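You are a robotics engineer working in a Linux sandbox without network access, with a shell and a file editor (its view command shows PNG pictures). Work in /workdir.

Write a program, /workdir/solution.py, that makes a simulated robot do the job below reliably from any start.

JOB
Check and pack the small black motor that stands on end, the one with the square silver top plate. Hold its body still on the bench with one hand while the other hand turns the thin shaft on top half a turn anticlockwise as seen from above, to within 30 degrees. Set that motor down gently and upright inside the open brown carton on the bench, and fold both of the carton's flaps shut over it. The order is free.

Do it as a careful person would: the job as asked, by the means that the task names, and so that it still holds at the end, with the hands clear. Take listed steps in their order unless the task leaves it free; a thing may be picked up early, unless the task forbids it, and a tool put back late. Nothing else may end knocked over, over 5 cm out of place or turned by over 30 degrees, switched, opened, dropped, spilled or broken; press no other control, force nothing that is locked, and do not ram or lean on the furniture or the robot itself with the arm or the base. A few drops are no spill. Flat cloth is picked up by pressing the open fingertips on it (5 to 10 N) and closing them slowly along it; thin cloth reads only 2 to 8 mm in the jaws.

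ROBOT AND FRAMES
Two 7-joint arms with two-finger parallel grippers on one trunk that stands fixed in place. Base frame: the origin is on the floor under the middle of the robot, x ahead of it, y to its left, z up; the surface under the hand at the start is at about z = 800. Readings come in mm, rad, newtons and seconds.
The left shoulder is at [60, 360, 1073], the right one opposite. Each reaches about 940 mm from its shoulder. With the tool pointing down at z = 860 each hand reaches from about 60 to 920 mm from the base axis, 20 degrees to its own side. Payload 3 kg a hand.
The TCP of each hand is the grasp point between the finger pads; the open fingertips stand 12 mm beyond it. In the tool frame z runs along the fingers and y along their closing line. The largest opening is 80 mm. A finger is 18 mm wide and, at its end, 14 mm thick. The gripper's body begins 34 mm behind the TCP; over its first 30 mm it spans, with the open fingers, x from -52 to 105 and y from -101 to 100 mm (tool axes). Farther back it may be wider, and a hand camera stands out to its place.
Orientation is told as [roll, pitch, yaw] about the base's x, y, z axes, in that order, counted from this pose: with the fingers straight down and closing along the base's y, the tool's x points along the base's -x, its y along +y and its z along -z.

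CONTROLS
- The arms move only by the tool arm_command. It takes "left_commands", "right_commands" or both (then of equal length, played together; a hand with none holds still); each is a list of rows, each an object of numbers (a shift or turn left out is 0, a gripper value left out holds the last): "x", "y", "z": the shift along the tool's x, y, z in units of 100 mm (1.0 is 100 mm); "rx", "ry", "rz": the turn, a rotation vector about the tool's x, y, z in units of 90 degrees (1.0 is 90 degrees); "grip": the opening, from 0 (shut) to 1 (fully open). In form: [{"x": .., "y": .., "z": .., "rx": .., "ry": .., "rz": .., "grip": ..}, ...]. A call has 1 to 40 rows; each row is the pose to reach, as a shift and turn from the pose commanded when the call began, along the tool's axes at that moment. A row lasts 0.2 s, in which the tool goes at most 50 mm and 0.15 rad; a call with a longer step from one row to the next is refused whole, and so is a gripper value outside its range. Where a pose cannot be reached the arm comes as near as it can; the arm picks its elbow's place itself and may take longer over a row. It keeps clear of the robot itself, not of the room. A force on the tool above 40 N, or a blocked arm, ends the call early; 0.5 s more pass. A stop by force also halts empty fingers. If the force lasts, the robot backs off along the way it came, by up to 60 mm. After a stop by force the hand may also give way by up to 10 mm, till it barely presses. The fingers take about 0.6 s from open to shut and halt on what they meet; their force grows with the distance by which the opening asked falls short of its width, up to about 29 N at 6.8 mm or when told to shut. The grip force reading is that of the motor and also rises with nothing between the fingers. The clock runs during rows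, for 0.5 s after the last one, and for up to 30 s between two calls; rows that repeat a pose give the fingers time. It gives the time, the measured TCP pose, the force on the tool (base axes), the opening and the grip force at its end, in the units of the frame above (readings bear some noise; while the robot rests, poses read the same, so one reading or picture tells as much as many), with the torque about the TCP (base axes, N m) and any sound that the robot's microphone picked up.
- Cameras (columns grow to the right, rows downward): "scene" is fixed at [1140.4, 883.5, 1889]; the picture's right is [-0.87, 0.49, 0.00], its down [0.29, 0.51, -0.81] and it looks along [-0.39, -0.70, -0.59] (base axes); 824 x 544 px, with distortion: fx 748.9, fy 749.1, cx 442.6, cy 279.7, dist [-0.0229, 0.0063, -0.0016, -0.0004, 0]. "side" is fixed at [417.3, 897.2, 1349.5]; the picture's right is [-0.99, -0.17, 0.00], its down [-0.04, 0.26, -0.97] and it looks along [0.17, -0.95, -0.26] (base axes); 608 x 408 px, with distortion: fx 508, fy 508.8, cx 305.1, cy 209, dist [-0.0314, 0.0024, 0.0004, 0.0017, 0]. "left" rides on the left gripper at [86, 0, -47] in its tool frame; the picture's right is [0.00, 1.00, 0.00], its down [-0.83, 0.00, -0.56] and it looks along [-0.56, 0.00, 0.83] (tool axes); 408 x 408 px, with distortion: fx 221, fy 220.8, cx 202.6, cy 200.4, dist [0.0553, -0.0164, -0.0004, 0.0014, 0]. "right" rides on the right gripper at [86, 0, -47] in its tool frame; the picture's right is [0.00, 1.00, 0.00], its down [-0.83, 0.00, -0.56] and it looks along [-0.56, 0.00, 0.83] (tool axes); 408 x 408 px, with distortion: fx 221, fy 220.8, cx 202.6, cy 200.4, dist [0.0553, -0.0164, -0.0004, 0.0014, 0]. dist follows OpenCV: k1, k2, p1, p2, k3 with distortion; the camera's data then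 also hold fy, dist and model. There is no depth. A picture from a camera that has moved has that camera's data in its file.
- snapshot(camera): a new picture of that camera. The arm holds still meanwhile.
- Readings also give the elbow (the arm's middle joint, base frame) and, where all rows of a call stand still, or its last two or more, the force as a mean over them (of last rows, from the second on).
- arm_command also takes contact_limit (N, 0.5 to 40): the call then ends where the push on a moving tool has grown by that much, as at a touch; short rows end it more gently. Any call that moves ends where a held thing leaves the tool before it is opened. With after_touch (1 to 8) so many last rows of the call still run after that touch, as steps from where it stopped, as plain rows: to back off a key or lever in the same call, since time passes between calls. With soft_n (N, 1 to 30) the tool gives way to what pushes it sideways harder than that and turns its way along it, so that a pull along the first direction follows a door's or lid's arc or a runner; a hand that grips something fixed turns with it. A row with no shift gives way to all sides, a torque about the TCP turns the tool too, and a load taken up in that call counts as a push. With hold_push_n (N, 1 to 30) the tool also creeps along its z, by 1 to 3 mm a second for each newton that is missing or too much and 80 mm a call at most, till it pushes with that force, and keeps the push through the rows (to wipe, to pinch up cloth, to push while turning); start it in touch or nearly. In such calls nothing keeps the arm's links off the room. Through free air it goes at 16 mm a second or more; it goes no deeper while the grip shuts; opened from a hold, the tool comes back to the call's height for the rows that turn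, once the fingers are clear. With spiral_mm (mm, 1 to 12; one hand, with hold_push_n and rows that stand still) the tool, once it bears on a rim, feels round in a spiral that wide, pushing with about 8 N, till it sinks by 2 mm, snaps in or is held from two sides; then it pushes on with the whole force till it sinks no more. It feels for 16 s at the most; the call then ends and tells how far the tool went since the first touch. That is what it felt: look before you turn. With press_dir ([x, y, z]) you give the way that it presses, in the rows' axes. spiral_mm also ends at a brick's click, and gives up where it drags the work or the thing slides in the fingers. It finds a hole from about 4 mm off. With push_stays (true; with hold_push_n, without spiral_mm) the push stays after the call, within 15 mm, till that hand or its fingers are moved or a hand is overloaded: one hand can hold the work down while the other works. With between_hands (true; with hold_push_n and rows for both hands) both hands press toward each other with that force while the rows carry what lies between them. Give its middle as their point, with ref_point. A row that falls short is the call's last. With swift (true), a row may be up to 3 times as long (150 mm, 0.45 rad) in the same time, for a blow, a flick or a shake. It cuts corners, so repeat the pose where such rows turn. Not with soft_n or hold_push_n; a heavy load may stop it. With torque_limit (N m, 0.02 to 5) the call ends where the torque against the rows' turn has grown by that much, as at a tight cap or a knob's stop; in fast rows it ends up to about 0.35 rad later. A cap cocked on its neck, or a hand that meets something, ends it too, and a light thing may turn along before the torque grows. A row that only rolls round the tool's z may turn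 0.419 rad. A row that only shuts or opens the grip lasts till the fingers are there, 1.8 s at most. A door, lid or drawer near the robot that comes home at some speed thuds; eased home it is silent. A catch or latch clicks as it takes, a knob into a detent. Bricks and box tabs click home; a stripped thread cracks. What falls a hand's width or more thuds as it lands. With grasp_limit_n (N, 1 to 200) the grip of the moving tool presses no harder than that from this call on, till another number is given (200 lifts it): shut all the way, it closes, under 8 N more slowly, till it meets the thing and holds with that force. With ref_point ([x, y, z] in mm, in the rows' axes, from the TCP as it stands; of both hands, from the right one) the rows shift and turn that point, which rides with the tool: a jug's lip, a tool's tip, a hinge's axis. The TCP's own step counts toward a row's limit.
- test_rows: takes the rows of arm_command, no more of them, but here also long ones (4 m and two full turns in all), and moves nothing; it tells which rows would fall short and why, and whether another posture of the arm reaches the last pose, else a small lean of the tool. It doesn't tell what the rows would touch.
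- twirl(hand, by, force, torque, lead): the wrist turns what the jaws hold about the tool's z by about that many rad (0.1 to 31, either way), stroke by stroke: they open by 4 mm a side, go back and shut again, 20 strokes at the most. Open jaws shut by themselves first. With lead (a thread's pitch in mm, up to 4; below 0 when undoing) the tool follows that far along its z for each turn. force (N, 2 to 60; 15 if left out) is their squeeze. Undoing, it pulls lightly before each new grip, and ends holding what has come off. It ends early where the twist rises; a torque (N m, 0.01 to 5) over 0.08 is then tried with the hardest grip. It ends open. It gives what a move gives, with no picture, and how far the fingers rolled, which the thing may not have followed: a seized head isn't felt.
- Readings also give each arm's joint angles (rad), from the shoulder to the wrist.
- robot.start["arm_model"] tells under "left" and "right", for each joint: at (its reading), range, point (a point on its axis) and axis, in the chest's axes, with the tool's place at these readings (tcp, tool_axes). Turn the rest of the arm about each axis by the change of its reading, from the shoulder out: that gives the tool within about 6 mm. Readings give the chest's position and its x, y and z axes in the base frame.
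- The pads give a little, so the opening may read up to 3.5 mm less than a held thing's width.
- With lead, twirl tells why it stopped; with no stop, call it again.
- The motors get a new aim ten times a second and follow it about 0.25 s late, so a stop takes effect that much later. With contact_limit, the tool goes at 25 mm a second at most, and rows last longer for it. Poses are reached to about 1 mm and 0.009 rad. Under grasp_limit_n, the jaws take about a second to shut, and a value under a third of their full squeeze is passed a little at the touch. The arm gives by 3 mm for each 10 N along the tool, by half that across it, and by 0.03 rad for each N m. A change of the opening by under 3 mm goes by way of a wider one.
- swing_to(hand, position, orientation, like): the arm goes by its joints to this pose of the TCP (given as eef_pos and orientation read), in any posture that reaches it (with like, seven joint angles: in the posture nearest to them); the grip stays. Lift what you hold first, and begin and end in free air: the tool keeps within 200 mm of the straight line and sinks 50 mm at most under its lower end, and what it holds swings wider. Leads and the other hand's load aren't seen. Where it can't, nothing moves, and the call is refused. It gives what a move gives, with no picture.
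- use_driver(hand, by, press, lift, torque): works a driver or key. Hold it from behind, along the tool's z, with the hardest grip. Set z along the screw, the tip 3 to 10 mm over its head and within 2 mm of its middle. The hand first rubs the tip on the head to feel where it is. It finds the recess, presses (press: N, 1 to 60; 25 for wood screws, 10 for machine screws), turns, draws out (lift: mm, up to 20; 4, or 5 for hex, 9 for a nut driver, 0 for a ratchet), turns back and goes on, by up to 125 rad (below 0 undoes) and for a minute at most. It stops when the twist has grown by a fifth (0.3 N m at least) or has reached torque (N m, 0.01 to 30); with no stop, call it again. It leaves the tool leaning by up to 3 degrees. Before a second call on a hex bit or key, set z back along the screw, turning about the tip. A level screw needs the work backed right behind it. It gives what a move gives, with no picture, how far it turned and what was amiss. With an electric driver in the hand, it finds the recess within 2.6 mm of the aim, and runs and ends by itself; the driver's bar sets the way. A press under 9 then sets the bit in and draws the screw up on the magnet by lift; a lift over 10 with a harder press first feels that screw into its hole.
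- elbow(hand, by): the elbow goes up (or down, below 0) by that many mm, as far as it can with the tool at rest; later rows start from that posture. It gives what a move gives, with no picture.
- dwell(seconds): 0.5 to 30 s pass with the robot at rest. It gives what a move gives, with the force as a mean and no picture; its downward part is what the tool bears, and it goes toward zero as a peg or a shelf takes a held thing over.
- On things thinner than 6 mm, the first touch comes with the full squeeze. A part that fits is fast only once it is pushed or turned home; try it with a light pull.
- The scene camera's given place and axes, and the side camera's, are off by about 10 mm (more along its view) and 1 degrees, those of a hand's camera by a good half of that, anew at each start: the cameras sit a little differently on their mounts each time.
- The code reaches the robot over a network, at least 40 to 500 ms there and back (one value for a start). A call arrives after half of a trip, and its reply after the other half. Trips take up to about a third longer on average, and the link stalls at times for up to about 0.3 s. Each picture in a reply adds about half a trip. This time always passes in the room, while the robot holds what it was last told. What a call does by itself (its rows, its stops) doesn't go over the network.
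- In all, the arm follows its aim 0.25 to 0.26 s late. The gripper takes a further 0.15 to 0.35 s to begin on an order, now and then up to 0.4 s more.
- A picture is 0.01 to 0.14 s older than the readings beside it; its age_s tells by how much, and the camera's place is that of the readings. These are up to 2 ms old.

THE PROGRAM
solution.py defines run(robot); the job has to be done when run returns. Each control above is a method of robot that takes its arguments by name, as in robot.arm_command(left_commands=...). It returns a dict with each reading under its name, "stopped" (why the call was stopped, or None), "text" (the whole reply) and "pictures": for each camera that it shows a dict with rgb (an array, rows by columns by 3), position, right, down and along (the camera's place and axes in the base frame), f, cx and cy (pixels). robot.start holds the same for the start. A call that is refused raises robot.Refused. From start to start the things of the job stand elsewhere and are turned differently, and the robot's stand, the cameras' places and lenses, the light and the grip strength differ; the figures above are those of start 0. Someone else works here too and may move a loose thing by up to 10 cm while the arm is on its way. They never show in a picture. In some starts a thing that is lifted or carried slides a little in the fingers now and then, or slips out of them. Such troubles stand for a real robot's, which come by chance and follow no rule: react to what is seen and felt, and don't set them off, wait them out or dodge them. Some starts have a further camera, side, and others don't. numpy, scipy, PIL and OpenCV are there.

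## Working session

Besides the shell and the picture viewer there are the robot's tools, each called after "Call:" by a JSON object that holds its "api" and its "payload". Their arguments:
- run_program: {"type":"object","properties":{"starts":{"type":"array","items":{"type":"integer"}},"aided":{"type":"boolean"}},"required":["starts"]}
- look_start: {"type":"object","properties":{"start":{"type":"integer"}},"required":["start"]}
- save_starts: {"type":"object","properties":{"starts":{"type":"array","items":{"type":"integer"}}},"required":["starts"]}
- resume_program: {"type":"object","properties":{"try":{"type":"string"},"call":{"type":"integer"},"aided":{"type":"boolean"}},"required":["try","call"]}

Start 0 reads:
t: 0.0
left_eef_pos: [458.9, 157.0, 1296.8]
left_orientation: [0.0, 0.0, 0.0]
left_contact_force: [0.3, -0.4, -0.7]
left_wrist_torque: [0.0, 0.01, 0.0]
left_finger_gap: 80.1
left_grip_force: 0.1
left_joint angles: [0.283, -0.318, 0.15, 1.826, 0.047, 1.63, 0.428]
left_elbow: [35.4, 354.9, 1396.6]
right_eef_pos: [447.1, -188.5, 1353.8]
right_orientation: [0.0, 0.0, 0.0]
right_contact_force: [0.0, -1.3, 0.2]
right_wrist_torque: [0.01, -0.02, 0.0]
right_finger_gap: 80.2
right_grip_force: 0.0
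right_joint angles: [0.199, -0.33, 0.162, 1.681, 0.054, 1.785, 0.367]
right_elbow: [34.4, -352.7, 1398.7]
chest position: [-0.0, 0.2, 1072.8]
chest axes: [[1.0, 0.0, 0.0], [0.0, 1.0, 0.0], [0.0, 0.0, 1.0]]
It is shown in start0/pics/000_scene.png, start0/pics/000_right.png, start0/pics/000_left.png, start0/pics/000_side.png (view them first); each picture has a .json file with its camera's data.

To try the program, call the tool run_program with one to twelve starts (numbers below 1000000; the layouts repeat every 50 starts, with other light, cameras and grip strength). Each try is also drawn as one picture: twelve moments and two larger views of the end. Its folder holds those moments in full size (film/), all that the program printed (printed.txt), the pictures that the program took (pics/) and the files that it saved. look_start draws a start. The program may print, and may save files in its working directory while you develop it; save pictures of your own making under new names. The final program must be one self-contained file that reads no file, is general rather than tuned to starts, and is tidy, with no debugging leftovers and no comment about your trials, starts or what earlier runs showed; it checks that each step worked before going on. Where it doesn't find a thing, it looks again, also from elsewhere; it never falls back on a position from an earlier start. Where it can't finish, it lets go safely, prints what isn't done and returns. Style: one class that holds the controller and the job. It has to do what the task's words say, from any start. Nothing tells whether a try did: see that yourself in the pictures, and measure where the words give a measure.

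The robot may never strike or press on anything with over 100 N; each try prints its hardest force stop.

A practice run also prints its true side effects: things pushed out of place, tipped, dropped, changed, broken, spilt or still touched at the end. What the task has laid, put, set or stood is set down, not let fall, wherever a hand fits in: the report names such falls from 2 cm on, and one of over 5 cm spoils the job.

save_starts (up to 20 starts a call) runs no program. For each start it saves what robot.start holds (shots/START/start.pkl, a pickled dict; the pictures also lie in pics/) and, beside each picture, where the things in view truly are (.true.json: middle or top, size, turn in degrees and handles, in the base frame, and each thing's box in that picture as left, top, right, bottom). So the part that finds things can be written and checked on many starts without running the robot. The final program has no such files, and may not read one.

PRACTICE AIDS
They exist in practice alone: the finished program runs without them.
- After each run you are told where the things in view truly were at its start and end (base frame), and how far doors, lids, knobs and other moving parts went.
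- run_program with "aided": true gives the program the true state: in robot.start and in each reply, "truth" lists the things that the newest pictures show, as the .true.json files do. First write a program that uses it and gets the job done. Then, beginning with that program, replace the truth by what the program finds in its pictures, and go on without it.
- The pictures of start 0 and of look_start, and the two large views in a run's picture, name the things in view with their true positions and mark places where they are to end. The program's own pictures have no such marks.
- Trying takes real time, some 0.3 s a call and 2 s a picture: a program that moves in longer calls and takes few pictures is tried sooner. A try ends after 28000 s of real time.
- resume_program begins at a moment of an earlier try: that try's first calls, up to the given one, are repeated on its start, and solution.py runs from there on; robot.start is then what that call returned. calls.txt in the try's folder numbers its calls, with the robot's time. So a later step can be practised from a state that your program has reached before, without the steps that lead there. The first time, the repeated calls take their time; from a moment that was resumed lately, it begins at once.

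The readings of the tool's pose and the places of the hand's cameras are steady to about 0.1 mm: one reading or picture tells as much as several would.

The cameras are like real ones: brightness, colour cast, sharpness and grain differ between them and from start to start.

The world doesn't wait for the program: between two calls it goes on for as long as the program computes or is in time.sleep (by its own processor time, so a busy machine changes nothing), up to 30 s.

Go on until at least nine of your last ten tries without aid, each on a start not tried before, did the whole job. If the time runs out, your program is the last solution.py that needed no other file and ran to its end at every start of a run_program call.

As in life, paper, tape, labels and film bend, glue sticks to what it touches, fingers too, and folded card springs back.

```bash
cd /workdir; ls -laR . | head -50; cat start0/pics/*.json
```

```text
.:
total 16
drwxr-xr-x  4 agent agent 4096 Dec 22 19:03 .
drwxr-xr-x 22 root  root  4096 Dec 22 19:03 ..
drwxr-xr-x  2 agent agent 4096 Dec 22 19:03 pics
drwxr-xr-x  3 agent agent 4096 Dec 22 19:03 start0

./pics:
total 8
drwxr-xr-x 2 agent agent 4096 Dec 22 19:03 .
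drwxr-xr-x 4 agent agent 4096 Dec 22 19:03 ..

./start0:
total 12
drwxr-xr-x 3 agent agent 4096 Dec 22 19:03 .
drwxr-xr-x 4 agent agent 4096 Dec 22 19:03 ..
drwxr-xr-x 2 agent agent 4096 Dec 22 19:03 pics

./start0/pics:
total 1484
drwxr-xr-x 2 agent agent   4096 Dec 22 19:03 .
drwxr-xr-x 3 agent agent   4096 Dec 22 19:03 ..
-rw-r--r-- 1 agent agent    272 Jan  1  1970 000_left.json
-rw-r--r-- 1 agent agent 247428 Jan  1  1970 000_left.png
-rw-r--r-- 1 agent agent    268 Jan  1  1970 000_right.json
-rw-r--r-- 1 agent agent 247806 Jan  1  1970 000_right.png
-rw-r--r-- 1 agent agent    274 Jan  1  1970 000_scene.json
-rw-r--r-- 1 agent agent 652324 Jan  1  1970 000_scene.png
-rw-r--r-- 1 agent agent    275 Jan  1  1970 000_side.json
-rw-r--r-- 1 agent agent 338083 Jan  1  1970 000_side.png
{"position": [372.8, 157.3, 1341.9], "right": [-0.0002, 1.0, -0.0001], "down": [0.827, 0.0002, 0.5621], "along": [0.5621, -0.0001, -0.827], "f": 221.0, "cx": 202.6, "cy": 200.4, "fy": 220.8, "dist": [0.0553, -0.0164, -0.0004, 0.0014, 0], "model": "radial", "age_s": 0.023}{"position": [360.4, -188.8, 1400.9], "right": [0.0, 1.0, 0.0005], "down": [0.827, -0.0003, 0.5622], "along": [0.5622, 0.0004, -0.827], "f": 221.0, "cx": 202.6, "cy": 200.4, "fy": 220.8, "dist": [0.0553, -0.0164, -0.0004, 0.0014, 0], "model": "radial", "age_s": 0.028}{"position": [1140.4, 883.5, 1889.0], "right": [-0.8724, 0.4887, 0.0], "down": [0.288, 0.514, -0.808], "along": [-0.3949, -0.7049, -0.5892], "f": 748.9, "cx": 442.6, "cy": 279.7, "fy": 749.1, "dist": [-0.0229, 0.0063, -0.0016, -0.0004, 0], "model": "radial", "age_s": 0.089}{"position": [417.3, 897.2, 1349.5], "right": [-0.9852, -0.1714, 0.0], "down": [-0.0447, 0.2568, -0.9654], "along": [0.1655, -0.9511, -0.2607], "f": 508.0, "cx": 305.1, "cy": 209.0, "fy":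 508.8, "dist": [-0.0314, 0.0024, 0.0004, 0.0017, 0], "model": "radial", "age_s": 0.035}
```

View /workdir/start0/pics/000_scene.png

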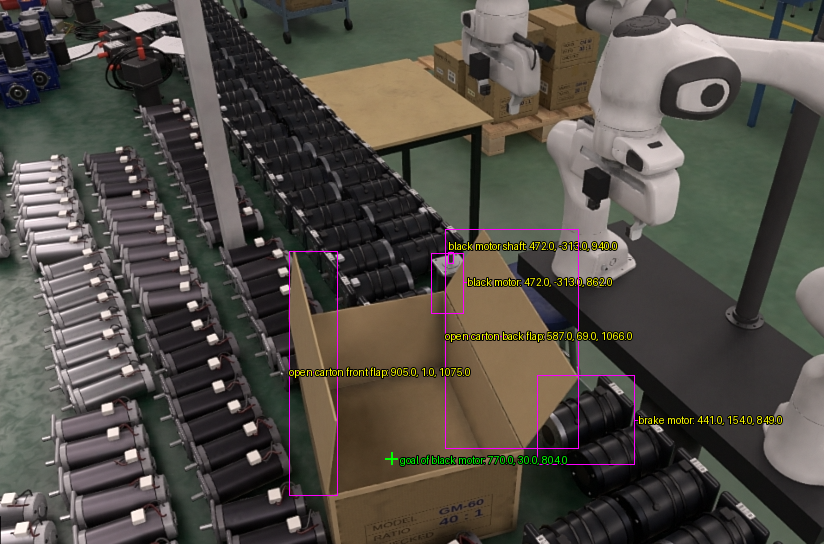

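View /workdir/start0/pics/000_right.png

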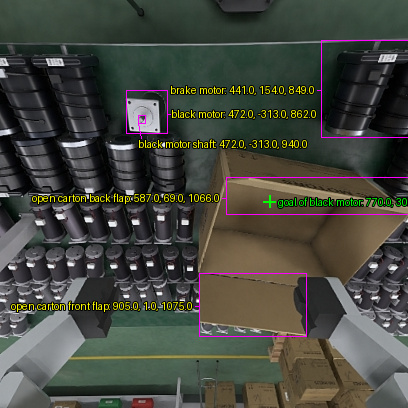

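View /workdir/start0/pics/000_left.png

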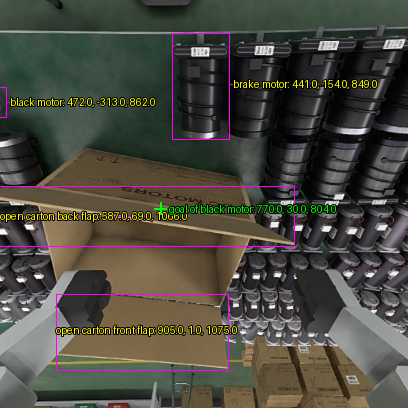

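View /workdir/start0/pics/000_side.png

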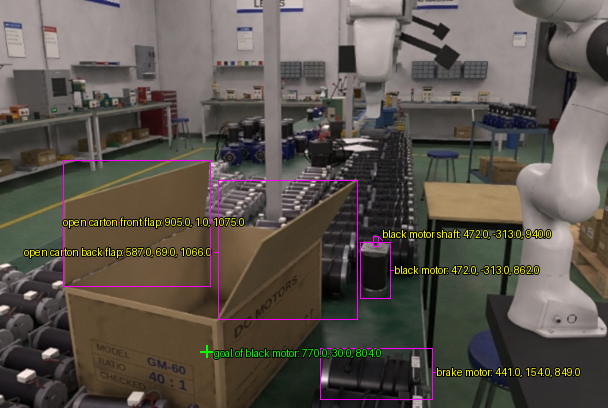

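Call:
{"api": "save_starts", "payload": {"starts": [0,1,2,3,4,5,6,7,8,9,10,11,12,13,14,15,16,17,18,19]}}

```text
shots/0: start.pkl, pics/000_scene.true.json, pics/000_right.true.json, pics/000_left.true.json, pics/000_side.true.json
shots/1: start.pkl, pics/000_scene.true.json, pics/000_right.true.json, pics/000_left.true.json, pics/000_side.true.json
shots/2: start.pkl, pics/000_scene.true.json, pics/000_right.true.json, pics/000_left.true.json, pics/000_side.true.json
shots/3: start.pkl, pics/000_scene.true.json, pics/000_right.true.json, pics/000_left.true.json, pics/000_side.true.json
shots/4: start.pkl, pics/000_scene.true.json, pics/000_right.true.json, pics/000_left.true.json, pics/000_side.true.json
shots/5: start.pkl, pics/000_scene.true.json, pics/000_right.true.json, pics/000_left.true.json, pics/000_side.true.json
shots/6: start.pkl, pics/000_scene.true.json, pics/000_right.true.json, pics/000_left.true.json, pics/000_side.true.json
shots/7: start.pkl, pics/000_scene.true.json, pics/000_right.true.json, pics/000_left.true.json, pics/000_side.true.json
shots/8: start.pkl, pics/000_scene.true.json, pics/000_right.true.json, pics/000_left.true.json, pics/000_side.true.json
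shots/9: start.pkl, pics/000_scene.true.json, pics/000_right.true.json, pics/000_left.true.json, pics/000_side.true.json
shots/10: start.pkl, pics/000_scene.true.json, pics/000_right.true.json, pics/000_left.true.json, pics/000_side.true.json
shots/11: start.pkl, pics/000_scene.true.json, pics/000_right.true.json, pics/000_left.true.json, pics/000_side.true.json
shots/12: start.pkl, pics/000_scene.true.json, pics/000_right.true.json, pics/000_left.true.json, pics/000_side.true.json
shots/13: start.pkl, pics/000_scene.true.json, pics/000_right.true.json, pics/000_left.true.json, pics/000_side.true.json
shots/14: start.pkl, pics/000_scene.true.json, pics/000_right.true.json, pics/000_left.true.json, pics/000_side.true.json
shots/15: start.pkl, pics/000_scene.true.json, pics/000_right.true.json, pics/000_left.true.json, pics/000_side.true.json
shots/16: start.pkl, pics/000_scene.true.json, pics/000_right.true.json, pics/000_left.true.json, pics/000_side.true.json
shots/17: start.pkl, pics/000_scene.true.json, pics/000_right.true.json, pics/000_left.true.json, pics/000_side.true.json
shots/18: start.pkl, pics/000_scene.true.json, pics/000_right.true.json, pics/000_left.true.json, pics/000_side.true.json
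shots/19: start.pkl, pics/000_scene.true.json, pics/000_right.true.json, pics/000_left.true.json, pics/000_side.true.json
```

```bash
cd /workdir; ls -R shots | head -40; nproc; free -g; python3 -c "import cv2, scipy, numpy; print(cv2.__version__, scipy.__version__, numpy.__version__)"; pip list 2>/dev/null
```

```text
shots:
0
1
10
11
12
13
14
15
16
17
18
19
2
3
4
5
6
7
8
9

shots/0:
pics
start.pkl

shots/0/pics:
000_left.json
000_left.png
000_left.true.json
000_right.json
000_right.png
000_right.true.json
000_scene.json
000_scene.png
000_scene.true.json
000_side.json
000_side.png
000_side.true.json

2
               total        used        free      shared  buff/cache   available
Mem:               3           0           3           0           0           3
Swap:              0           0           0
4.12.0 1.16.1 2.3.5
```

Call:
{"api": "save_starts", "payload": {"starts": [20,21,22,23,24,25,26,27,28,29,30,31,32,33,34,35,36,37,38,39]}}

```text
shots/20: start.pkl, pics/000_scene.true.json, pics/000_right.true.json, pics/000_left.true.json, pics/000_side.true.json
shots/21: start.pkl, pics/000_scene.true.json, pics/000_right.true.json, pics/000_left.true.json, pics/000_side.true.json
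shots/22: start.pkl, pics/000_scene.true.json, pics/000_right.true.json, pics/000_left.true.json, pics/000_side.true.json
shots/23: start.pkl, pics/000_scene.true.json, pics/000_right.true.json, pics/000_left.true.json, pics/000_side.true.json
shots/24: start.pkl, pics/000_scene.true.json, pics/000_right.true.json, pics/000_left.true.json, pics/000_side.true.json
shots/25: start.pkl, pics/000_scene.true.json, pics/000_right.true.json, pics/000_left.true.json, pics/000_side.true.json
shots/26: start.pkl, pics/000_scene.true.json, pics/000_right.true.json, pics/000_left.true.json, pics/000_side.true.json
shots/27: start.pkl, pics/000_scene.true.json, pics/000_right.true.json, pics/000_left.true.json, pics/000_side.true.json
shots/28: start.pkl, pics/000_scene.true.json, pics/000_right.true.json, pics/000_left.true.json, pics/000_side.true.json
shots/29: start.pkl, pics/000_scene.true.json, pics/000_right.true.json, pics/000_left.true.json, pics/000_side.true.json
shots/30: start.pkl, pics/000_scene.true.json, pics/000_right.true.json, pics/000_left.true.json, pics/000_side.true.json
shots/31: start.pkl, pics/000_scene.true.json, pics/000_right.true.json, pics/000_left.true.json, pics/000_side.true.json
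shots/32: start.pkl, pics/000_scene.true.json, pics/000_right.true.json, pics/000_left.true.json, pics/000_side.true.json
shots/33: start.pkl, pics/000_scene.true.json, pics/000_right.true.json, pics/000_left.true.json, pics/000_side.true.json
shots/34: start.pkl, pics/000_scene.true.json, pics/000_right.true.json, pics/000_left.true.json, pics/000_side.true.json
shots/35: start.pkl, pics/000_scene.true.json, pics/000_right.true.json, pics/000_left.true.json, pics/000_side.true.json
shots/36: start.pkl, pics/000_scene.true.json, pics/000_right.true.json, pics/000_left.true.json, pics/000_side.true.json
shots/37: start.pkl, pics/000_scene.true.json, pics/000_right.true.json, pics/000_left.true.json, pics/000_side.true.json
shots/38: start.pkl, pics/000_scene.true.json, pics/000_right.true.json, pics/000_left.true.json, pics/000_side.true.json
shots/39: start.pkl, pics/000_scene.true.json, pics/000_right.true.json, pics/000_left.true.json, pics/000_side.true.json
```

```bash
cd /workdir; cat shots/0/pics/000_scene.true.json; echo; cat shots/0/pics/000_right.true.json; echo; python3 -c "
import pickle
d=pickle.load(open('shots/0/start.pkl','rb'))
for k,v in d.items():
    if k=='pictures':
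        for c,p in v.items(): print(c,{a:(b if a!='rgb' else b.shape) for a,b in p.items()})
    else: print(k,':',v)
"; python3 --version; python3 -c "import matplotlib" ; python3 -c "import mujoco"; python3 -c "import sklearn"; python3 -c "import torch"
```

```text
{"time_s": 0.0, "things": [{"name": "black motor", "centre": [472.0, -313.0, 862.0], "size": [66.0, 66.0, 125.0], "yaw": -4.0, "tilt": 0, "foot_top_z": [800.0, 925.0], "box": [431, 253, 463, 313]}, {"name": "black motor shaft", "centre": [472.0, -313.0, 940.0], "moves": "turns", "axis": [0.0, 0.0, 1.0], "pivot": [472.0, -313.0, 800.0], "now": 0.0, "shut_open": [0.0, 360.0], "box": [448, 252, 453, 263]}, {"name": "open carton", "top": [770.0, 30.0, 804.0], "size": [404.0, 284.0], "yaw": 78.0}, {"name": "open carton back flap", "centre": [587.0, 69.0, 1066.0], "handles": [[555.0, 76.0, 1121.0]], "moves": "turns", "axis": [-0.21, -0.98, 0.0], "pivot": [623.0, 61.0, 1002.0], "now": 120.1, "shut_open": [0.0, 190.0], "box": [445, 229, 578, 448]}, {"name": "open carton front flap", "centre": [905.0, 1.0, 1075.0], "handles": [[894.0, 4.0, 1138.0]], "moves": "turns", "axis": [0.21, 0.98, 0.0], "pivot": [917.0, -1.0, 1002.0], "now": 80.0, "shut_open": [0.0, 190.0], "box": [289, 251, 337, 495]}, {"name": "brake motor", "centre": [441.0, 154.0, 849.0], "size": [174.0, 96.0, 99.0], "yaw": 180.0, "tilt": 0, "foot_top_z": [800.0, 899.0], "box": [537, 375, 634, 464]}]}
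{"time_s": 0.0, "things": [{"name": "black motor", "centre": [472.0, -313.0, 862.0], "size": [66.0, 66.0, 125.0], "yaw": -4.0, "tilt": 0, "foot_top_z": [800.0, 925.0], "box": [126, 90, 167, 133]}, {"name": "black motor shaft", "centre": [472.0, -313.0, 940.0], "moves": "turns", "axis": [0.0, 0.0, 1.0], "pivot": [472.0, -313.0, 800.0], "now": 0.0, "shut_open": [0.0, 360.0], "box": [138, 115, 145, 123]}, {"name": "open carton", "top": [770.0, 30.0, 804.0], "size": [404.0, 284.0], "yaw": 78.0}, {"name": "open carton back flap", "centre": [587.0, 69.0, 1066.0], "handles": [[555.0, 76.0, 1121.0]], "moves": "turns", "axis": [-0.21, -0.98, 0.0], "pivot": [623.0, 61.0, 1002.0], "now": 120.1, "shut_open": [0.0, 190.0], "box": [226, 177, 413, 214]}, {"name": "open carton front flap", "centre": [905.0, 1.0, 1075.0], "handles": [[894.0, 4.0, 1138.0]], "moves": "turns", "axis": [0.21, 0.98, 0.0], "pivot": [917.0, -1.0, 1002.0], "now": 80.0, "shut_open": [0.0, 190.0], "box": [199, 273, 306, 336]}, {"name": "brake motor", "centre": [441.0, 154.0, 849.0], "size": [174.0, 96.0, 99.0], "yaw": 180.0, "tilt": 0, "foot_top_z": [800.0, 899.0], "box": [321, 40, 412, 137]}]}
stopped : None
text : t: 0.0
left_eef_pos: [458.9, 157.0, 1296.8]
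left_orientation: [0.0, 0.0, 0.0]
left_contact_force: [0.3, -0.4, -0.7]
left_wrist_torque: [0.0, 0.01, 0.0]
left_finger_gap: 80.1
left_grip_force: 0.1
left_joint angles: [0.283, -0.318, 0.15, 1.826, 0.047, 1.63, 0.428]
left_elbow: [35.4, 354.9, 1396.6]
right_eef_pos: [447.1, -188.5, 1353.8]
right_orientation: [0.0, 0.0, 0.0]
right_contact_force: [0.0, -1.3, 0.2]
right_wrist_torque: [0.01, -0.02, 0.0]
right_finger_gap: 80.2
right_grip_force: 0.0
right_joint angles: [0.199, -0.33, 0.162, 1.681, 0.054, 1.785, 0.367]
right_elbow: [34.4, -352.7, 1398.7]
chest position: [-0.0, 0.2, 1072.8]
chest axes: [[1.0, 0.0, 0.0], [0.0, 1.0, 0.0], [0.0, 0.0, 1.0]]
t : 0.0
left_eef_pos : [458.9, 157.0, 1296.8]
left_orientation : [0.0, 0.0, 0.0]
left_contact_force : [0.3, -0.4, -0.7]
left_wrist_torque : [0.0, 0.01, 0.0]
left_finger_gap : 80.1
left_grip_force : 0.1
left_joint angles : [0.283, -0.318, 0.15, 1.826, 0.047, 1.63, 0.428]
left_elbow : [35.4, 354.9, 1396.6]
right_eef_pos : [447.1, -188.5, 1353.8]
right_orientation : [0.0, 0.0, 0.0]
right_contact_force : [0.0, -1.3, 0.2]
right_wrist_torque : [0.01, -0.02, 0.0]
right_finger_gap : 80.2
right_grip_force : 0.0
right_joint angles : [0.199, -0.33, 0.162, 1.681, 0.054, 1.785, 0.367]
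right_elbow : [34.4, -352.7, 1398.7]
chest position : [-0.0, 0.2, 1072.8]
chest axes : [[1.0, 0.0, 0.0], [0.0, 1.0, 0.0], [0.0, 0.0, 1.0]]
scene {'position': array([1140.4,  883.5, 1889. ]), 'right': array([-0.8724,  0.4887,  0.    ]), 'down': array([ 0.288,  0.514, -0.808]), 'along': array([-0.3949, -0.7049, -0.5892]), 'f': 748.9, 'cx': 442.6, 'cy': 279.7, 'fy': 749.1, 'dist': array([-0.0229,  0.0063, -0.0016, -0.0004,  0.    ]), 'model': 'radial', 'age_s': 0.089, 'rgb': (544, 824, 3)}
right {'position': array([ 360.4, -188.8, 1400.9]), 'right': array([0.e+00, 1.e+00, 5.e-04]), 'down': array([ 8.270e-01, -3.000e-04,  5.622e-01]), 'along': array([ 5.622e-01,  4.000e-04, -8.270e-01]), 'f': 221.0, 'cx': 202.6, 'cy': 200.4, 'fy': 220.8, 'dist': array([ 0.0553, -0.0164, -0.0004,  0.0014,  0.    ]), 'model': 'radial', 'age_s': 0.028, 'rgb': (408, 408, 3)}
left {'position': array([ 372.8,  157.3, 1341.9]), 'right': array([-2.e-04,  1.e+00, -1.e-04]), 'down': array([8.270e-01, 2.000e-04, 5.621e-01]), 'along': array([ 5.621e-01, -1.000e-04, -8.270e-01]), 'f': 221.0, 'cx': 202.6, 'cy': 200.4, 'fy': 220.8, 'dist': array([ 0.0553, -0.0164, -0.0004,  0.0014,  0.    ]), 'model': 'radial', 'age_s': 0.023, 'rgb': (408, 408, 3)}
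side {'position': array([ 417.3,  897.2, 1349.5]), 'right': array([-0.9852, -0.1714,  0.    ]), 'down': array([-0.0447,  0.2568, -0.9654]), 'along': array([ 0.1655, -0.9511, -0.2607]), 'f': 508.0, 'cx': 305.1, 'cy': 209.0, 'fy': 508.8, 'dist': array([-0.0314,  0.0024,  0.0004,  0.0017,  0.    ]), 'model': 'radial', 'age_s': 0.035, 'rgb': (408, 608, 3)}
arm_model : {'left': {'at': [0.28274, -0.31765, 0.14957, 1.82527, 0.0466, 1.63049, 0.42778], 'range': [[-2.86234, 2.86234], [-1.72788, 1.72788], [-2.86234, 2.86234], [0.10472, 3.03687], [-2.86234, 2.86234], [-0.57596, 3.12414], [-3.64774, 2.07694]], 'point': [[60.0, 360.0, 0.0], [60.0, 360.0, 0.0], [-34.8, 387.5, 300.2], [36.2, 354.1, 325.7], [378.9, 193.6, 430.8], [378.9, 193.6, 430.8], [459.0, 157.1, 323.8]], 'axis': [[0.0, 0.0, -1.0], [0.279, 0.9603, 0.0], [0.2999, -0.0871, -0.95], [0.4118, 0.9101, 0.0465], [-0.9083, 0.4141, -0.0597], [0.4148, 0.9099, 0.0], [0.0, 0.0, 1.0]], 'slides': [False, False, False, False, False, False, False], 'tcp': [459.0, 157.1, 223.8], 'tool_axes': [[-1.0, 0.0, 0.0], [0.0, 1.0, 0.0], [0.0, 0.0, -1.0]]}, 'right': {'at': [0.19967, -0.32969, 0.16301, 1.68128, 0.05411, 1.78565, 0.36565], 'range': [[-2.86234, 2.86234], [-1.72788, 1.72788], [-2.86234, 2.86234], [0.10472, 3.03687], [-2.86234, 2.86234], [-0.57596, 3.12414], [-3.64774, 2.07694]], 'point': [[60.0, -360.0, 0.0], [60.0, -360.0, 0.0], [-40.3, -380.3, 299.0], [32.6, -351.9, 325.3], [364.9, -219.9, 487.7], [364.9, -219.9, 487.7], [447.1, -188.4, 380.7]], 'axis': [[0.0, 0.0, 1.0], [-0.1984, 0.9801, 0.0], [-0.3173, -0.0642, 0.9461], [-0.3463, 0.9366, -0.0526], [0.9124, 0.3493, 0.2132], [-0.3576, 0.9339, 0.0002], [0.0, 0.0002, -1.0]], 'slides': [False, False, False, False, False, False, False], 'tcp': [447.1, -188.4, 280.7], 'tool_axes': [[-1.0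, 0.0, 0.0], [0.0, 1.0, 0.0002], [0.0, 0.0002, -1.0]]}}
Python 3.13.15Traceback (most recent call last):
  File "<string>", line 1, in <module>
    import matplotlib
ModuleNotFoundError: No module named 'matplotlib'
Traceback (most recent call last):
  File "<string>", line 1, in <module>
    import sklearn
ModuleNotFoundError: No module named 'sklearn'
Traceback (most recent call last):
  File "<string>", line 1, in <module>
    import torch
ModuleNotFoundError: No module named 'torch'
```

```bash
cd /workdir; cat > summ.py <<'E'
import pickle, json, glob, os
for s in range(40):
    d=pickle.load(open(f'shots/{s}/start.pkl','rb'))
    th={}
    for f in glob.glob(f'shots/{s}/pics/*.true.json'):
        for t in json.load(open(f))['things']: th[t['name']]=t
    m=th.get('black motor',{}); sh=th.get('black motor shaft',{}); c=th.get('open carton',{}); b=th.get('open carton back flap',{}); f=th.get('open carton front flap',{})
    print(s,'side' if 'side' in d['pictures'] else '----','M',m.get('centre'),m.get('size'),m.get('yaw'),'sh',sh.get('centre',[0,0,0])[2],sh.get('now'),'C',c.get('top'),c.get('size'),c.get('yaw'),'B',b.get('pivot'),b.get('now'),'F',f.get('pivot'),f.get('now'),[ (k,v.get('centre')) for k,v in th.items() if 'black' not in k and 'carton' not in k], d['left_eef_pos'],d['right_eef_pos'],d['chest position'])
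E
python3 summ.py
```

```text
0 side M [472.0, -313.0, 862.0] [66.0, 66.0, 125.0] -4.0 sh 940.0 0.0 C [770.0, 30.0, 804.0] [404.0, 284.0] 78.0 B [623.0, 61.0, 1002.0] 120.1 F [917.0, -1.0, 1002.0] 80.0 [('brake motor', [441.0, 154.0, 849.0])] [458.9, 157.0, 1296.8] [447.1, -188.5, 1353.8] [-0.0, 0.2, 1072.8]
1 side M [445.0, -240.0, 862.0] [66.0, 66.0, 125.0] -140.0 sh 940.0 -0.0 C [770.0, -20.0, 804.0] [404.0, 284.0] 78.0 B [623.0, 11.0, 1002.0] 120.1 F [917.0, -51.0, 1002.0] 80.0 [] [455.4, 167.8, 1342.6] [483.6, -317.9, 1361.4] [-0.0, -0.1, 1072.9]
2 side M [383.0, -304.0, 862.0] [66.0, 66.0, 125.0] 166.0 sh 940.0 0.0 C [770.0, 30.0, 804.0] [404.0, 284.0] 78.0 B [623.0, 61.0, 1002.0] 120.1 F [917.0, -1.0, 1002.0] 80.0 [] [464.4, 140.4, 1359.1] [466.8, -298.3, 1328.2] [0.2, 0.2, 1072.9]
3 side M [351.0, -246.0, 862.0] [66.0, 66.0, 125.0] 64.0 sh 940.0 0.0 C [670.0, 130.0, 804.0] [404.0, 284.0] 78.0 B [523.0, 161.0, 1002.0] 120.1 F [817.0, 99.0, 1002.0] 80.0 [('brake motor', [523.0, -188.0, 849.0])] [427.0, 230.6, 1369.3] [451.8, -177.0, 1279.1] [0.0, -0.0, 1073.1]
4 side M [487.0, -221.0, 862.0] [66.0, 66.0, 125.0] 134.0 sh 940.0 0.0 C [820.0, 80.0, 804.0] [404.0, 284.0] 78.0 B [673.0, 111.0, 1002.0] 120.1 F [967.0, 49.0, 1002.0] 80.0 [] [457.4, 162.4, 1334.0] [463.0, -145.0, 1375.2] [-0.0, -0.0, 1072.9]
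5 side M [434.0, -291.0, 862.0] [66.0, 66.0, 125.0] 7.0 sh 940.0 0.0 C [770.0, 30.0, 804.0] [404.0, 284.0] 78.0 B [623.0, 61.0, 1002.0] 120.1 F [917.0, -1.0, 1002.0] 80.0 [('brake motor', [441.0, 154.0, 849.0])] [464.2, 140.3, 1286.3] [470.6, -267.5, 1320.6] [0.0, -0.1, 1073.0]
6 side M [409.0, -285.0, 862.0] [66.0, 66.0, 125.0] 105.0 sh 940.0 0.0 C [770.0, 30.0, 804.0] [404.0, 284.0] 78.0 B [623.0, 61.0, 1002.0] 120.1 F [917.0, -1.0, 1002.0] 80.0 [] [503.3, 209.7, 1345.9] [519.7, -255.0, 1309.7] [-0.1, 0.1, 1073.0]
7 side M [465.0, -311.0, 862.0] [66.0, 66.0, 125.0] -18.0 sh 940.0 0.0 C [820.0, 80.0, 804.0] [404.0, 284.0] 78.0 B [673.0, 111.0, 1002.0] 120.1 F [967.0, 49.0, 1002.0] 80.0 [] [461.1, 150.8, 1330.9] [472.1, -260.1, 1284.3] [0.0, -0.0, 1073.0]
8 side M [456.0, -220.0, 862.0] [66.0, 66.0, 125.0] -93.0 sh 940.0 0.0 C [770.0, 30.0, 804.0] [404.0, 284.0] 78.0 B [623.0, 61.0, 1002.0] 120.1 F [917.0, -1.0, 1002.0] 80.0 [] [451.1, 178.7, 1338.8] [482.4, -248.8, 1371.8] [-0.1, 0.1, 1072.9]
9 side M [388.0, -213.0, 862.0] [66.0, 66.0, 125.0] -94.0 sh 940.0 0.0 C [770.0, 80.0, 804.0] [404.0, 284.0] 78.0 B [623.0, 111.0, 1002.0] 120.1 F [917.0, 49.0, 1002.0] 80.0 [] [478.9, 263.0, 1367.9] [435.2, -214.6, 1366.3] [-0.1, 0.0, 1072.9]
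10 side M [413.0, -249.0, 862.0] [66.0, 66.0, 125.0] 79.0 sh 940.0 -0.0 C [770.0, 30.0, 804.0] [404.0, 284.0] 78.0 B [623.0, 61.0, 1002.0] 120.1 F [917.0, -1.0, 1002.0] 80.0 [] [471.3, 114.8, 1360.7] [483.7, -281.9, 1312.7] [0.1, -0.3, 1073.0]
11 side M [405.0, -297.0, 862.0] [66.0, 66.0, 125.0] -50.0 sh 940.0 0.0 C [770.0, 80.0, 804.0] [404.0, 284.0] 78.0 B [623.0, 111.0, 1002.0] 120.1 F [917.0, 49.0, 1002.0] 80.0 [] [456.8, 235.4, 1351.5] [487.2, -274.4, 1348.7] [0.1, -0.2, 1072.9]
12 side M [355.0, -250.0, 862.0] [66.0, 66.0, 125.0] -12.0 sh 940.0 0.0 C None [420.0, 300.0, 200.0] 78.0 B [523.0, 161.0, 1002.0] 120.1 F [817.0, 99.0, 1002.0] 80.0 [('brake motor', [530.0, -296.0, 849.0])] [489.5, 213.3, 1270.4] [484.9, -217.0, 1290.9] [-0.1, -0.2, 1073.1]
13 side M [414.0, -346.0, 862.0] [66.0, 66.0, 125.0] 5.0 sh 940.0 0.0 C [770.0, -20.0, 804.0] [404.0, 284.0] 78.0 B [623.0, 11.0, 1002.0] 120.1 F [917.0, -51.0, 1002.0] 80.0 [] [476.9, 88.8, 1319.6] [462.9, -317.3, 1330.6] [-0.2, -0.0, 1073.0]
14 side M [443.0, -298.0, 862.0] [66.0, 66.0, 125.0] -133.0 sh 940.0 0.0 C [770.0, 30.0, 804.0] [404.0, 284.0] 78.0 B [623.0, 61.0, 1002.0] 120.1 F [917.0, -1.0, 1002.0] 80.0 [] [508.4, 185.2, 1309.8] [445.7, -192.1, 1324.6] [-0.1, -0.0, 1073.0]
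15 side M [466.0, -237.0, 862.0] [66.0, 66.0, 125.0] -179.0 sh 940.0 0.0 C [720.0, -20.0, 804.0] [404.0, 284.0] 78.0 B [573.0, 11.0, 1002.0] 120.1 F [867.0, -51.0, 1002.0] 80.0 [('brake motor', [573.0, -338.0, 849.0])] [491.6, 166.0, 1336.9] [611.0, -323.2, 1292.0] [0.2, -0.1, 1073.0]
16 side M [439.0, -370.0, 862.0] [66.0, 66.0, 125.0] 90.0 sh 940.0 0.0 C [770.0, 30.0, 804.0] [404.0, 284.0] 78.0 B [623.0, 61.0, 1002.0] 120.1 F [917.0, -1.0, 1002.0] 80.0 [] [463.8, 142.8, 1371.1] [520.8, -318.0, 1364.7] [0.0, 0.0, 1073.0]
17 side M [466.0, -171.0, 862.0] [66.0, 66.0, 125.0] 115.0 sh 940.0 0.0 C [770.0, 30.0, 804.0] [404.0, 284.0] 78.0 B [623.0, 61.0, 1002.0] 120.1 F [917.0, -1.0, 1002.0] 80.0 [] [529.0, 232.6, 1312.7] [417.4, -247.5, 1372.0] [0.1, 0.1, 1072.9]
18 side M [415.0, -239.0, 862.0] [66.0, 66.0, 125.0] -53.0 sh 940.0 0.0 C [720.0, 30.0, 804.0] [404.0, 284.0] 78.0 B [573.0, 61.0, 1002.0] 120.1 F [867.0, -1.0, 1002.0] 80.0 [('brake motor', [573.0, -288.0, 849.0])] [527.8, 213.3, 1313.5] [599.9, -348.8, 1280.6] [0.0, 0.0, 1073.0]
19 side M [505.0, -159.0, 862.0] [66.0, 66.0, 125.0] -114.0 sh 940.0 0.0 C [770.0, 30.0, 804.0] [404.0, 284.0] 78.0 B [623.0, 61.0, 1002.0] 120.1 F [917.0, -1.0, 1002.0] 80.0 [] [491.7, 196.5, 1323.1] [530.9, -209.3, 1341.0] [0.0, -0.1, 1072.9]
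20 side M [385.0, -286.0, 862.0] [66.0, 66.0, 125.0] 76.0 sh 940.0 0.0 C [720.0, -20.0, 804.0] [404.0, 284.0] 78.0 B [573.0, 11.0, 1002.0] 120.1 F [867.0, -51.0, 1002.0] 80.0 [('brake motor', [573.0, -338.0, 849.0])] [473.9, 102.8, 1365.7] [559.1, -336.2, 1288.3] [0.2, -0.0, 1072.9]
21 side M [446.0, -172.0, 862.0] [66.0, 66.0, 125.0] -25.0 sh 940.0 0.0 C [770.0, 80.0, 804.0] [404.0, 284.0] 78.0 B [623.0, 111.0, 1002.0] 120.1 F [917.0, 49.0, 1002.0] 80.0 [] [610.1, 234.8, 1286.5] [502.3, -243.4, 1310.2] [-0.2, 0.1, 1073.0]
22 side M [365.0, -196.0, 862.0] [66.0, 66.0, 125.0] -62.0 sh 940.0 0.0 C [670.0, 130.0, 804.0] [404.0, 284.0] 78.0 B [523.0, 161.0, 1002.0] 120.1 F [817.0, 99.0, 1002.0] 80.0 [] [449.0, 183.4, 1362.9] [459.9, -154.6, 1317.8] [0.2, -0.0, 1073.1]
23 side M [488.0, -154.0, 862.0] [66.0, 66.0, 125.0] -100.0 sh 940.0 0.0 C [820.0, 80.0, 804.0] [404.0, 284.0] 78.0 B [673.0, 111.0, 1002.0] 120.1 F [967.0, 49.0, 1002.0] 80.0 [] [594.2, 203.2, 1301.1] [500.9, -173.0, 1310.2] [0.1, 0.0, 1073.1]
24 side M [376.0, -144.0, 862.0] [66.0, 66.0, 125.0] -1.0 sh 940.0 0.0 C [720.0, 80.0, 804.0] [404.0, 284.0] 78.0 B [573.0, 111.0, 1002.0] 120.1 F [867.0, 49.0, 1002.0] 80.0 [] [563.0, 313.5, 1348.9] [451.6, -177.5, 1335.6] [0.1, 0.1, 1073.0]
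25 side M [472.0, -151.0, 862.0] [66.0, 66.0, 125.0] 16.0 sh 940.0 0.0 C [770.0, 30.0, 804.0] [404.0, 284.0] 78.0 B [623.0, 61.0, 1002.0] 120.1 F [917.0, -1.0, 1002.0] 80.0 [] [512.7, 181.1, 1301.8] [480.0, -247.8, 1319.5] [0.0, 0.0, 1072.9]
26 side M [336.0, -171.0, 862.0] [66.0, 66.0, 125.0] -81.0 sh 940.0 0.0 C [670.0, 130.0, 804.0] [404.0, 284.0] 78.0 B [523.0, 161.0, 1002.0] 120.1 F [817.0, 99.0, 1002.0] 80.0 [] [420.7, 241.6, 1333.8] [467.2, -131.0, 1357.8] [-0.2, -0.1, 1073.1]
27 side M [417.0, -294.0, 862.0] [66.0, 66.0, 125.0] 65.0 sh 940.0 0.0 C [770.0, -20.0, 804.0] [404.0, 284.0] 78.0 B [623.0, 11.0, 1002.0] 120.1 F [917.0, -51.0, 1002.0] 80.0 [] [466.3, 134.0, 1308.8] [481.7, -314.3, 1344.9] [-0.1, 0.1, 1073.2]
28 side M [403.0, -278.0, 862.0] [66.0, 66.0, 125.0] 93.0 sh 940.0 0.0 C [770.0, 80.0, 804.0] [404.0, 284.0] 78.0 B [623.0, 111.0, 1002.0] 120.1 F [917.0, 49.0, 1002.0] 80.0 [] [460.4, 153.0, 1345.4] [448.4, -185.1, 1341.4] [-0.1, -0.1, 1072.9]
29 side M [359.0, -282.0, 862.0] [66.0, 66.0, 125.0] 84.0 sh 940.0 0.0 C [720.0, 80.0, 804.0] [404.0, 284.0] 78.0 B [573.0, 111.0, 1002.0] 120.1 F [867.0, 49.0, 1002.0] 80.0 [('brake motor', [580.0, -346.0, 849.0])] [501.3, 205.9, 1304.4] [576.9, -229.7, 1271.2] [-0.2, 0.1, 1072.9]
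30 side M [391.0, -317.0, 862.0] [66.0, 66.0, 125.0] 93.0 sh 940.0 0.0 C [770.0, 80.0, 804.0] [404.0, 284.0] 78.0 B [623.0, 111.0, 1002.0] 120.1 F [917.0, 49.0, 1002.0] 80.0 [] [492.8, 212.2, 1311.7] [447.8, -187.1, 1315.2] [-0.1, 0.1, 1072.9]
31 side M [439.0, -287.0, 862.0] [66.0, 66.0, 125.0] -31.0 sh 940.0 0.0 C [770.0, 80.0, 804.0] [404.0, 284.0] 78.0 B [623.0, 111.0, 1002.0] 120.1 F [917.0, 49.0, 1002.0] 80.0 [] [456.0, 165.4, 1319.3] [434.4, -216.5, 1343.9] [-0.0, -0.0, 1073.0]
32 side M [471.0, -249.0, 862.0] [66.0, 66.0, 125.0] -152.0 sh 940.0 0.0 C [820.0, -20.0, 804.0] [404.0, 284.0] 78.0 B [673.0, 11.0, 1002.0] 120.1 F [967.0, -51.0, 1002.0] 80.0 [] [470.5, 118.7, 1365.6] [528.9, -286.5, 1335.2] [-0.2, 0.1, 1072.9]
33 side M [447.0, -397.0, 862.0] [66.0, 66.0, 125.0] 35.0 sh 940.0 0.0 C [820.0, -20.0, 804.0] [404.0, 284.0] 78.0 B [673.0, 11.0, 1002.0] 120.1 F [967.0, -51.0, 1002.0] 80.0 [('brake motor', [680.0, -446.0, 849.0])] [463.8, 142.7, 1358.4] [572.8, -390.3, 1277.0] [0.0, 0.2, 1073.0]
34 side M [418.0, -269.0, 862.0] [66.0, 66.0, 125.0] -26.0 sh 940.0 0.0 C [720.0, -20.0, 804.0] [404.0, 284.0] 78.0 B [573.0, 11.0, 1002.0] 120.1 F [867.0, -51.0, 1002.0] 80.0 [('brake motor', [573.0, -338.0, 849.0])] [455.0, 168.4, 1371.0] [519.2, -286.7, 1268.2] [-0.1, 0.0, 1073.0]
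35 side M [389.0, -356.0, 862.0] [66.0, 66.0, 125.0] 65.0 sh 940.0 0.0 C [770.0, -20.0, 804.0] [404.0, 284.0] 78.0 B [623.0, 11.0, 1002.0] 120.1 F [917.0, -51.0, 1002.0] 80.0 [('brake motor', [441.0, -520.0, 849.0])] [466.6, 132.7, 1372.9] [535.7, -407.7, 1276.1] [-0.0, -0.0, 1072.9]
36 side M [445.0, -293.0, 862.0] [66.0, 66.0, 125.0] -81.0 sh 940.0 0.0 C [770.0, 30.0, 804.0] [404.0, 284.0] 78.0 B [623.0, 61.0, 1002.0] 120.1 F [917.0, -1.0, 1002.0] 80.0 [] [538.2, 163.2, 1302.6] [449.9, -277.8, 1348.3] [-0.0, -0.0, 1073.1]
37 side M [425.0, -150.0, 862.0] [66.0, 66.0, 125.0] -79.0 sh 940.0 0.0 C [770.0, 80.0, 804.0] [404.0, 284.0] 78.0 B [623.0, 111.0, 1002.0] 120.1 F [917.0, 49.0, 1002.0] 80.0 [] [615.3, 258.2, 1291.4] [519.7, -150.6, 1319.3] [0.2, -0.1, 1073.3]
38 side M [374.0, -130.0, 862.0] [66.0, 66.0, 125.0] 63.0 sh 940.0 0.0 C [670.0, 130.0, 804.0] [404.0, 284.0] 78.0 B [523.0, 161.0, 1002.0] 120.1 F [817.0, 99.0, 1002.0] 80.0 [] [571.4, 343.0, 1312.9] [492.8, -143.9, 1347.4] [-0.0, -0.0, 1073.0]
39 side M [335.0, -179.0, 862.0] [66.0, 66.0, 125.0] -162.0 sh 940.0 0.0 C [720.0, 30.0, 804.0] [404.0, 284.0] 78.0 B [573.0, 61.0, 1002.0] 120.1 F [867.0, -1.0, 1002.0] 80.0 [] [535.7, 244.3, 1316.3] [508.4, -242.2, 1371.5] [-0.0, 0.1, 1073.0]
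```

```bash
cd /workdir; mkdir -p v; cat > mont.py <<'E'
import sys, cv2, numpy as np
def mont(files,out,cols=3,scale=1.0,crop=None,labels=None):
    ims=[]
    for i,f in enumerate(files):
        im=cv2.imread(f) if isinstance(f,str) else f
        if crop: im=im[crop[1]:crop[3],crop[0]:crop[2]]
        im=cv2.resize(im,None,fx=scale,fy=scale,interpolation=cv2.INTER_CUBIC if scale>1 else cv2.INTER_AREA)
        if labels: cv2.putText(im,str(labels[i]),(4,16),0,0.55,(0,255,255),2)
        ims.append(im)
    h=max(i.shape[0] for i in ims); w=max(i.shape[1] for i in ims)
    rows=(len(ims)+cols-1)//cols
    M=np.zeros((rows*h,cols*w,3),np.uint8)
    for k,im in enumerate(ims):
        M[k//cols*h:k//cols*h+im.shape[0],k%cols*w:k%cols*w+im.shape[1]]=im
    cv2.imwrite(out,M)
E
python3 -c "
from mont import *
S=[0,1,3,4,15,19,33,35,38]
mont([f'shots/{s}/pics/000_right.png' for s in S],'v/a.png',3,1.1,labels=S)
mont([f'shots/{s}/pics/000_scene.png' for s in S[:6]],'v/b.png',2,0.85,labels=S)
"
```

```text
(no output)
```

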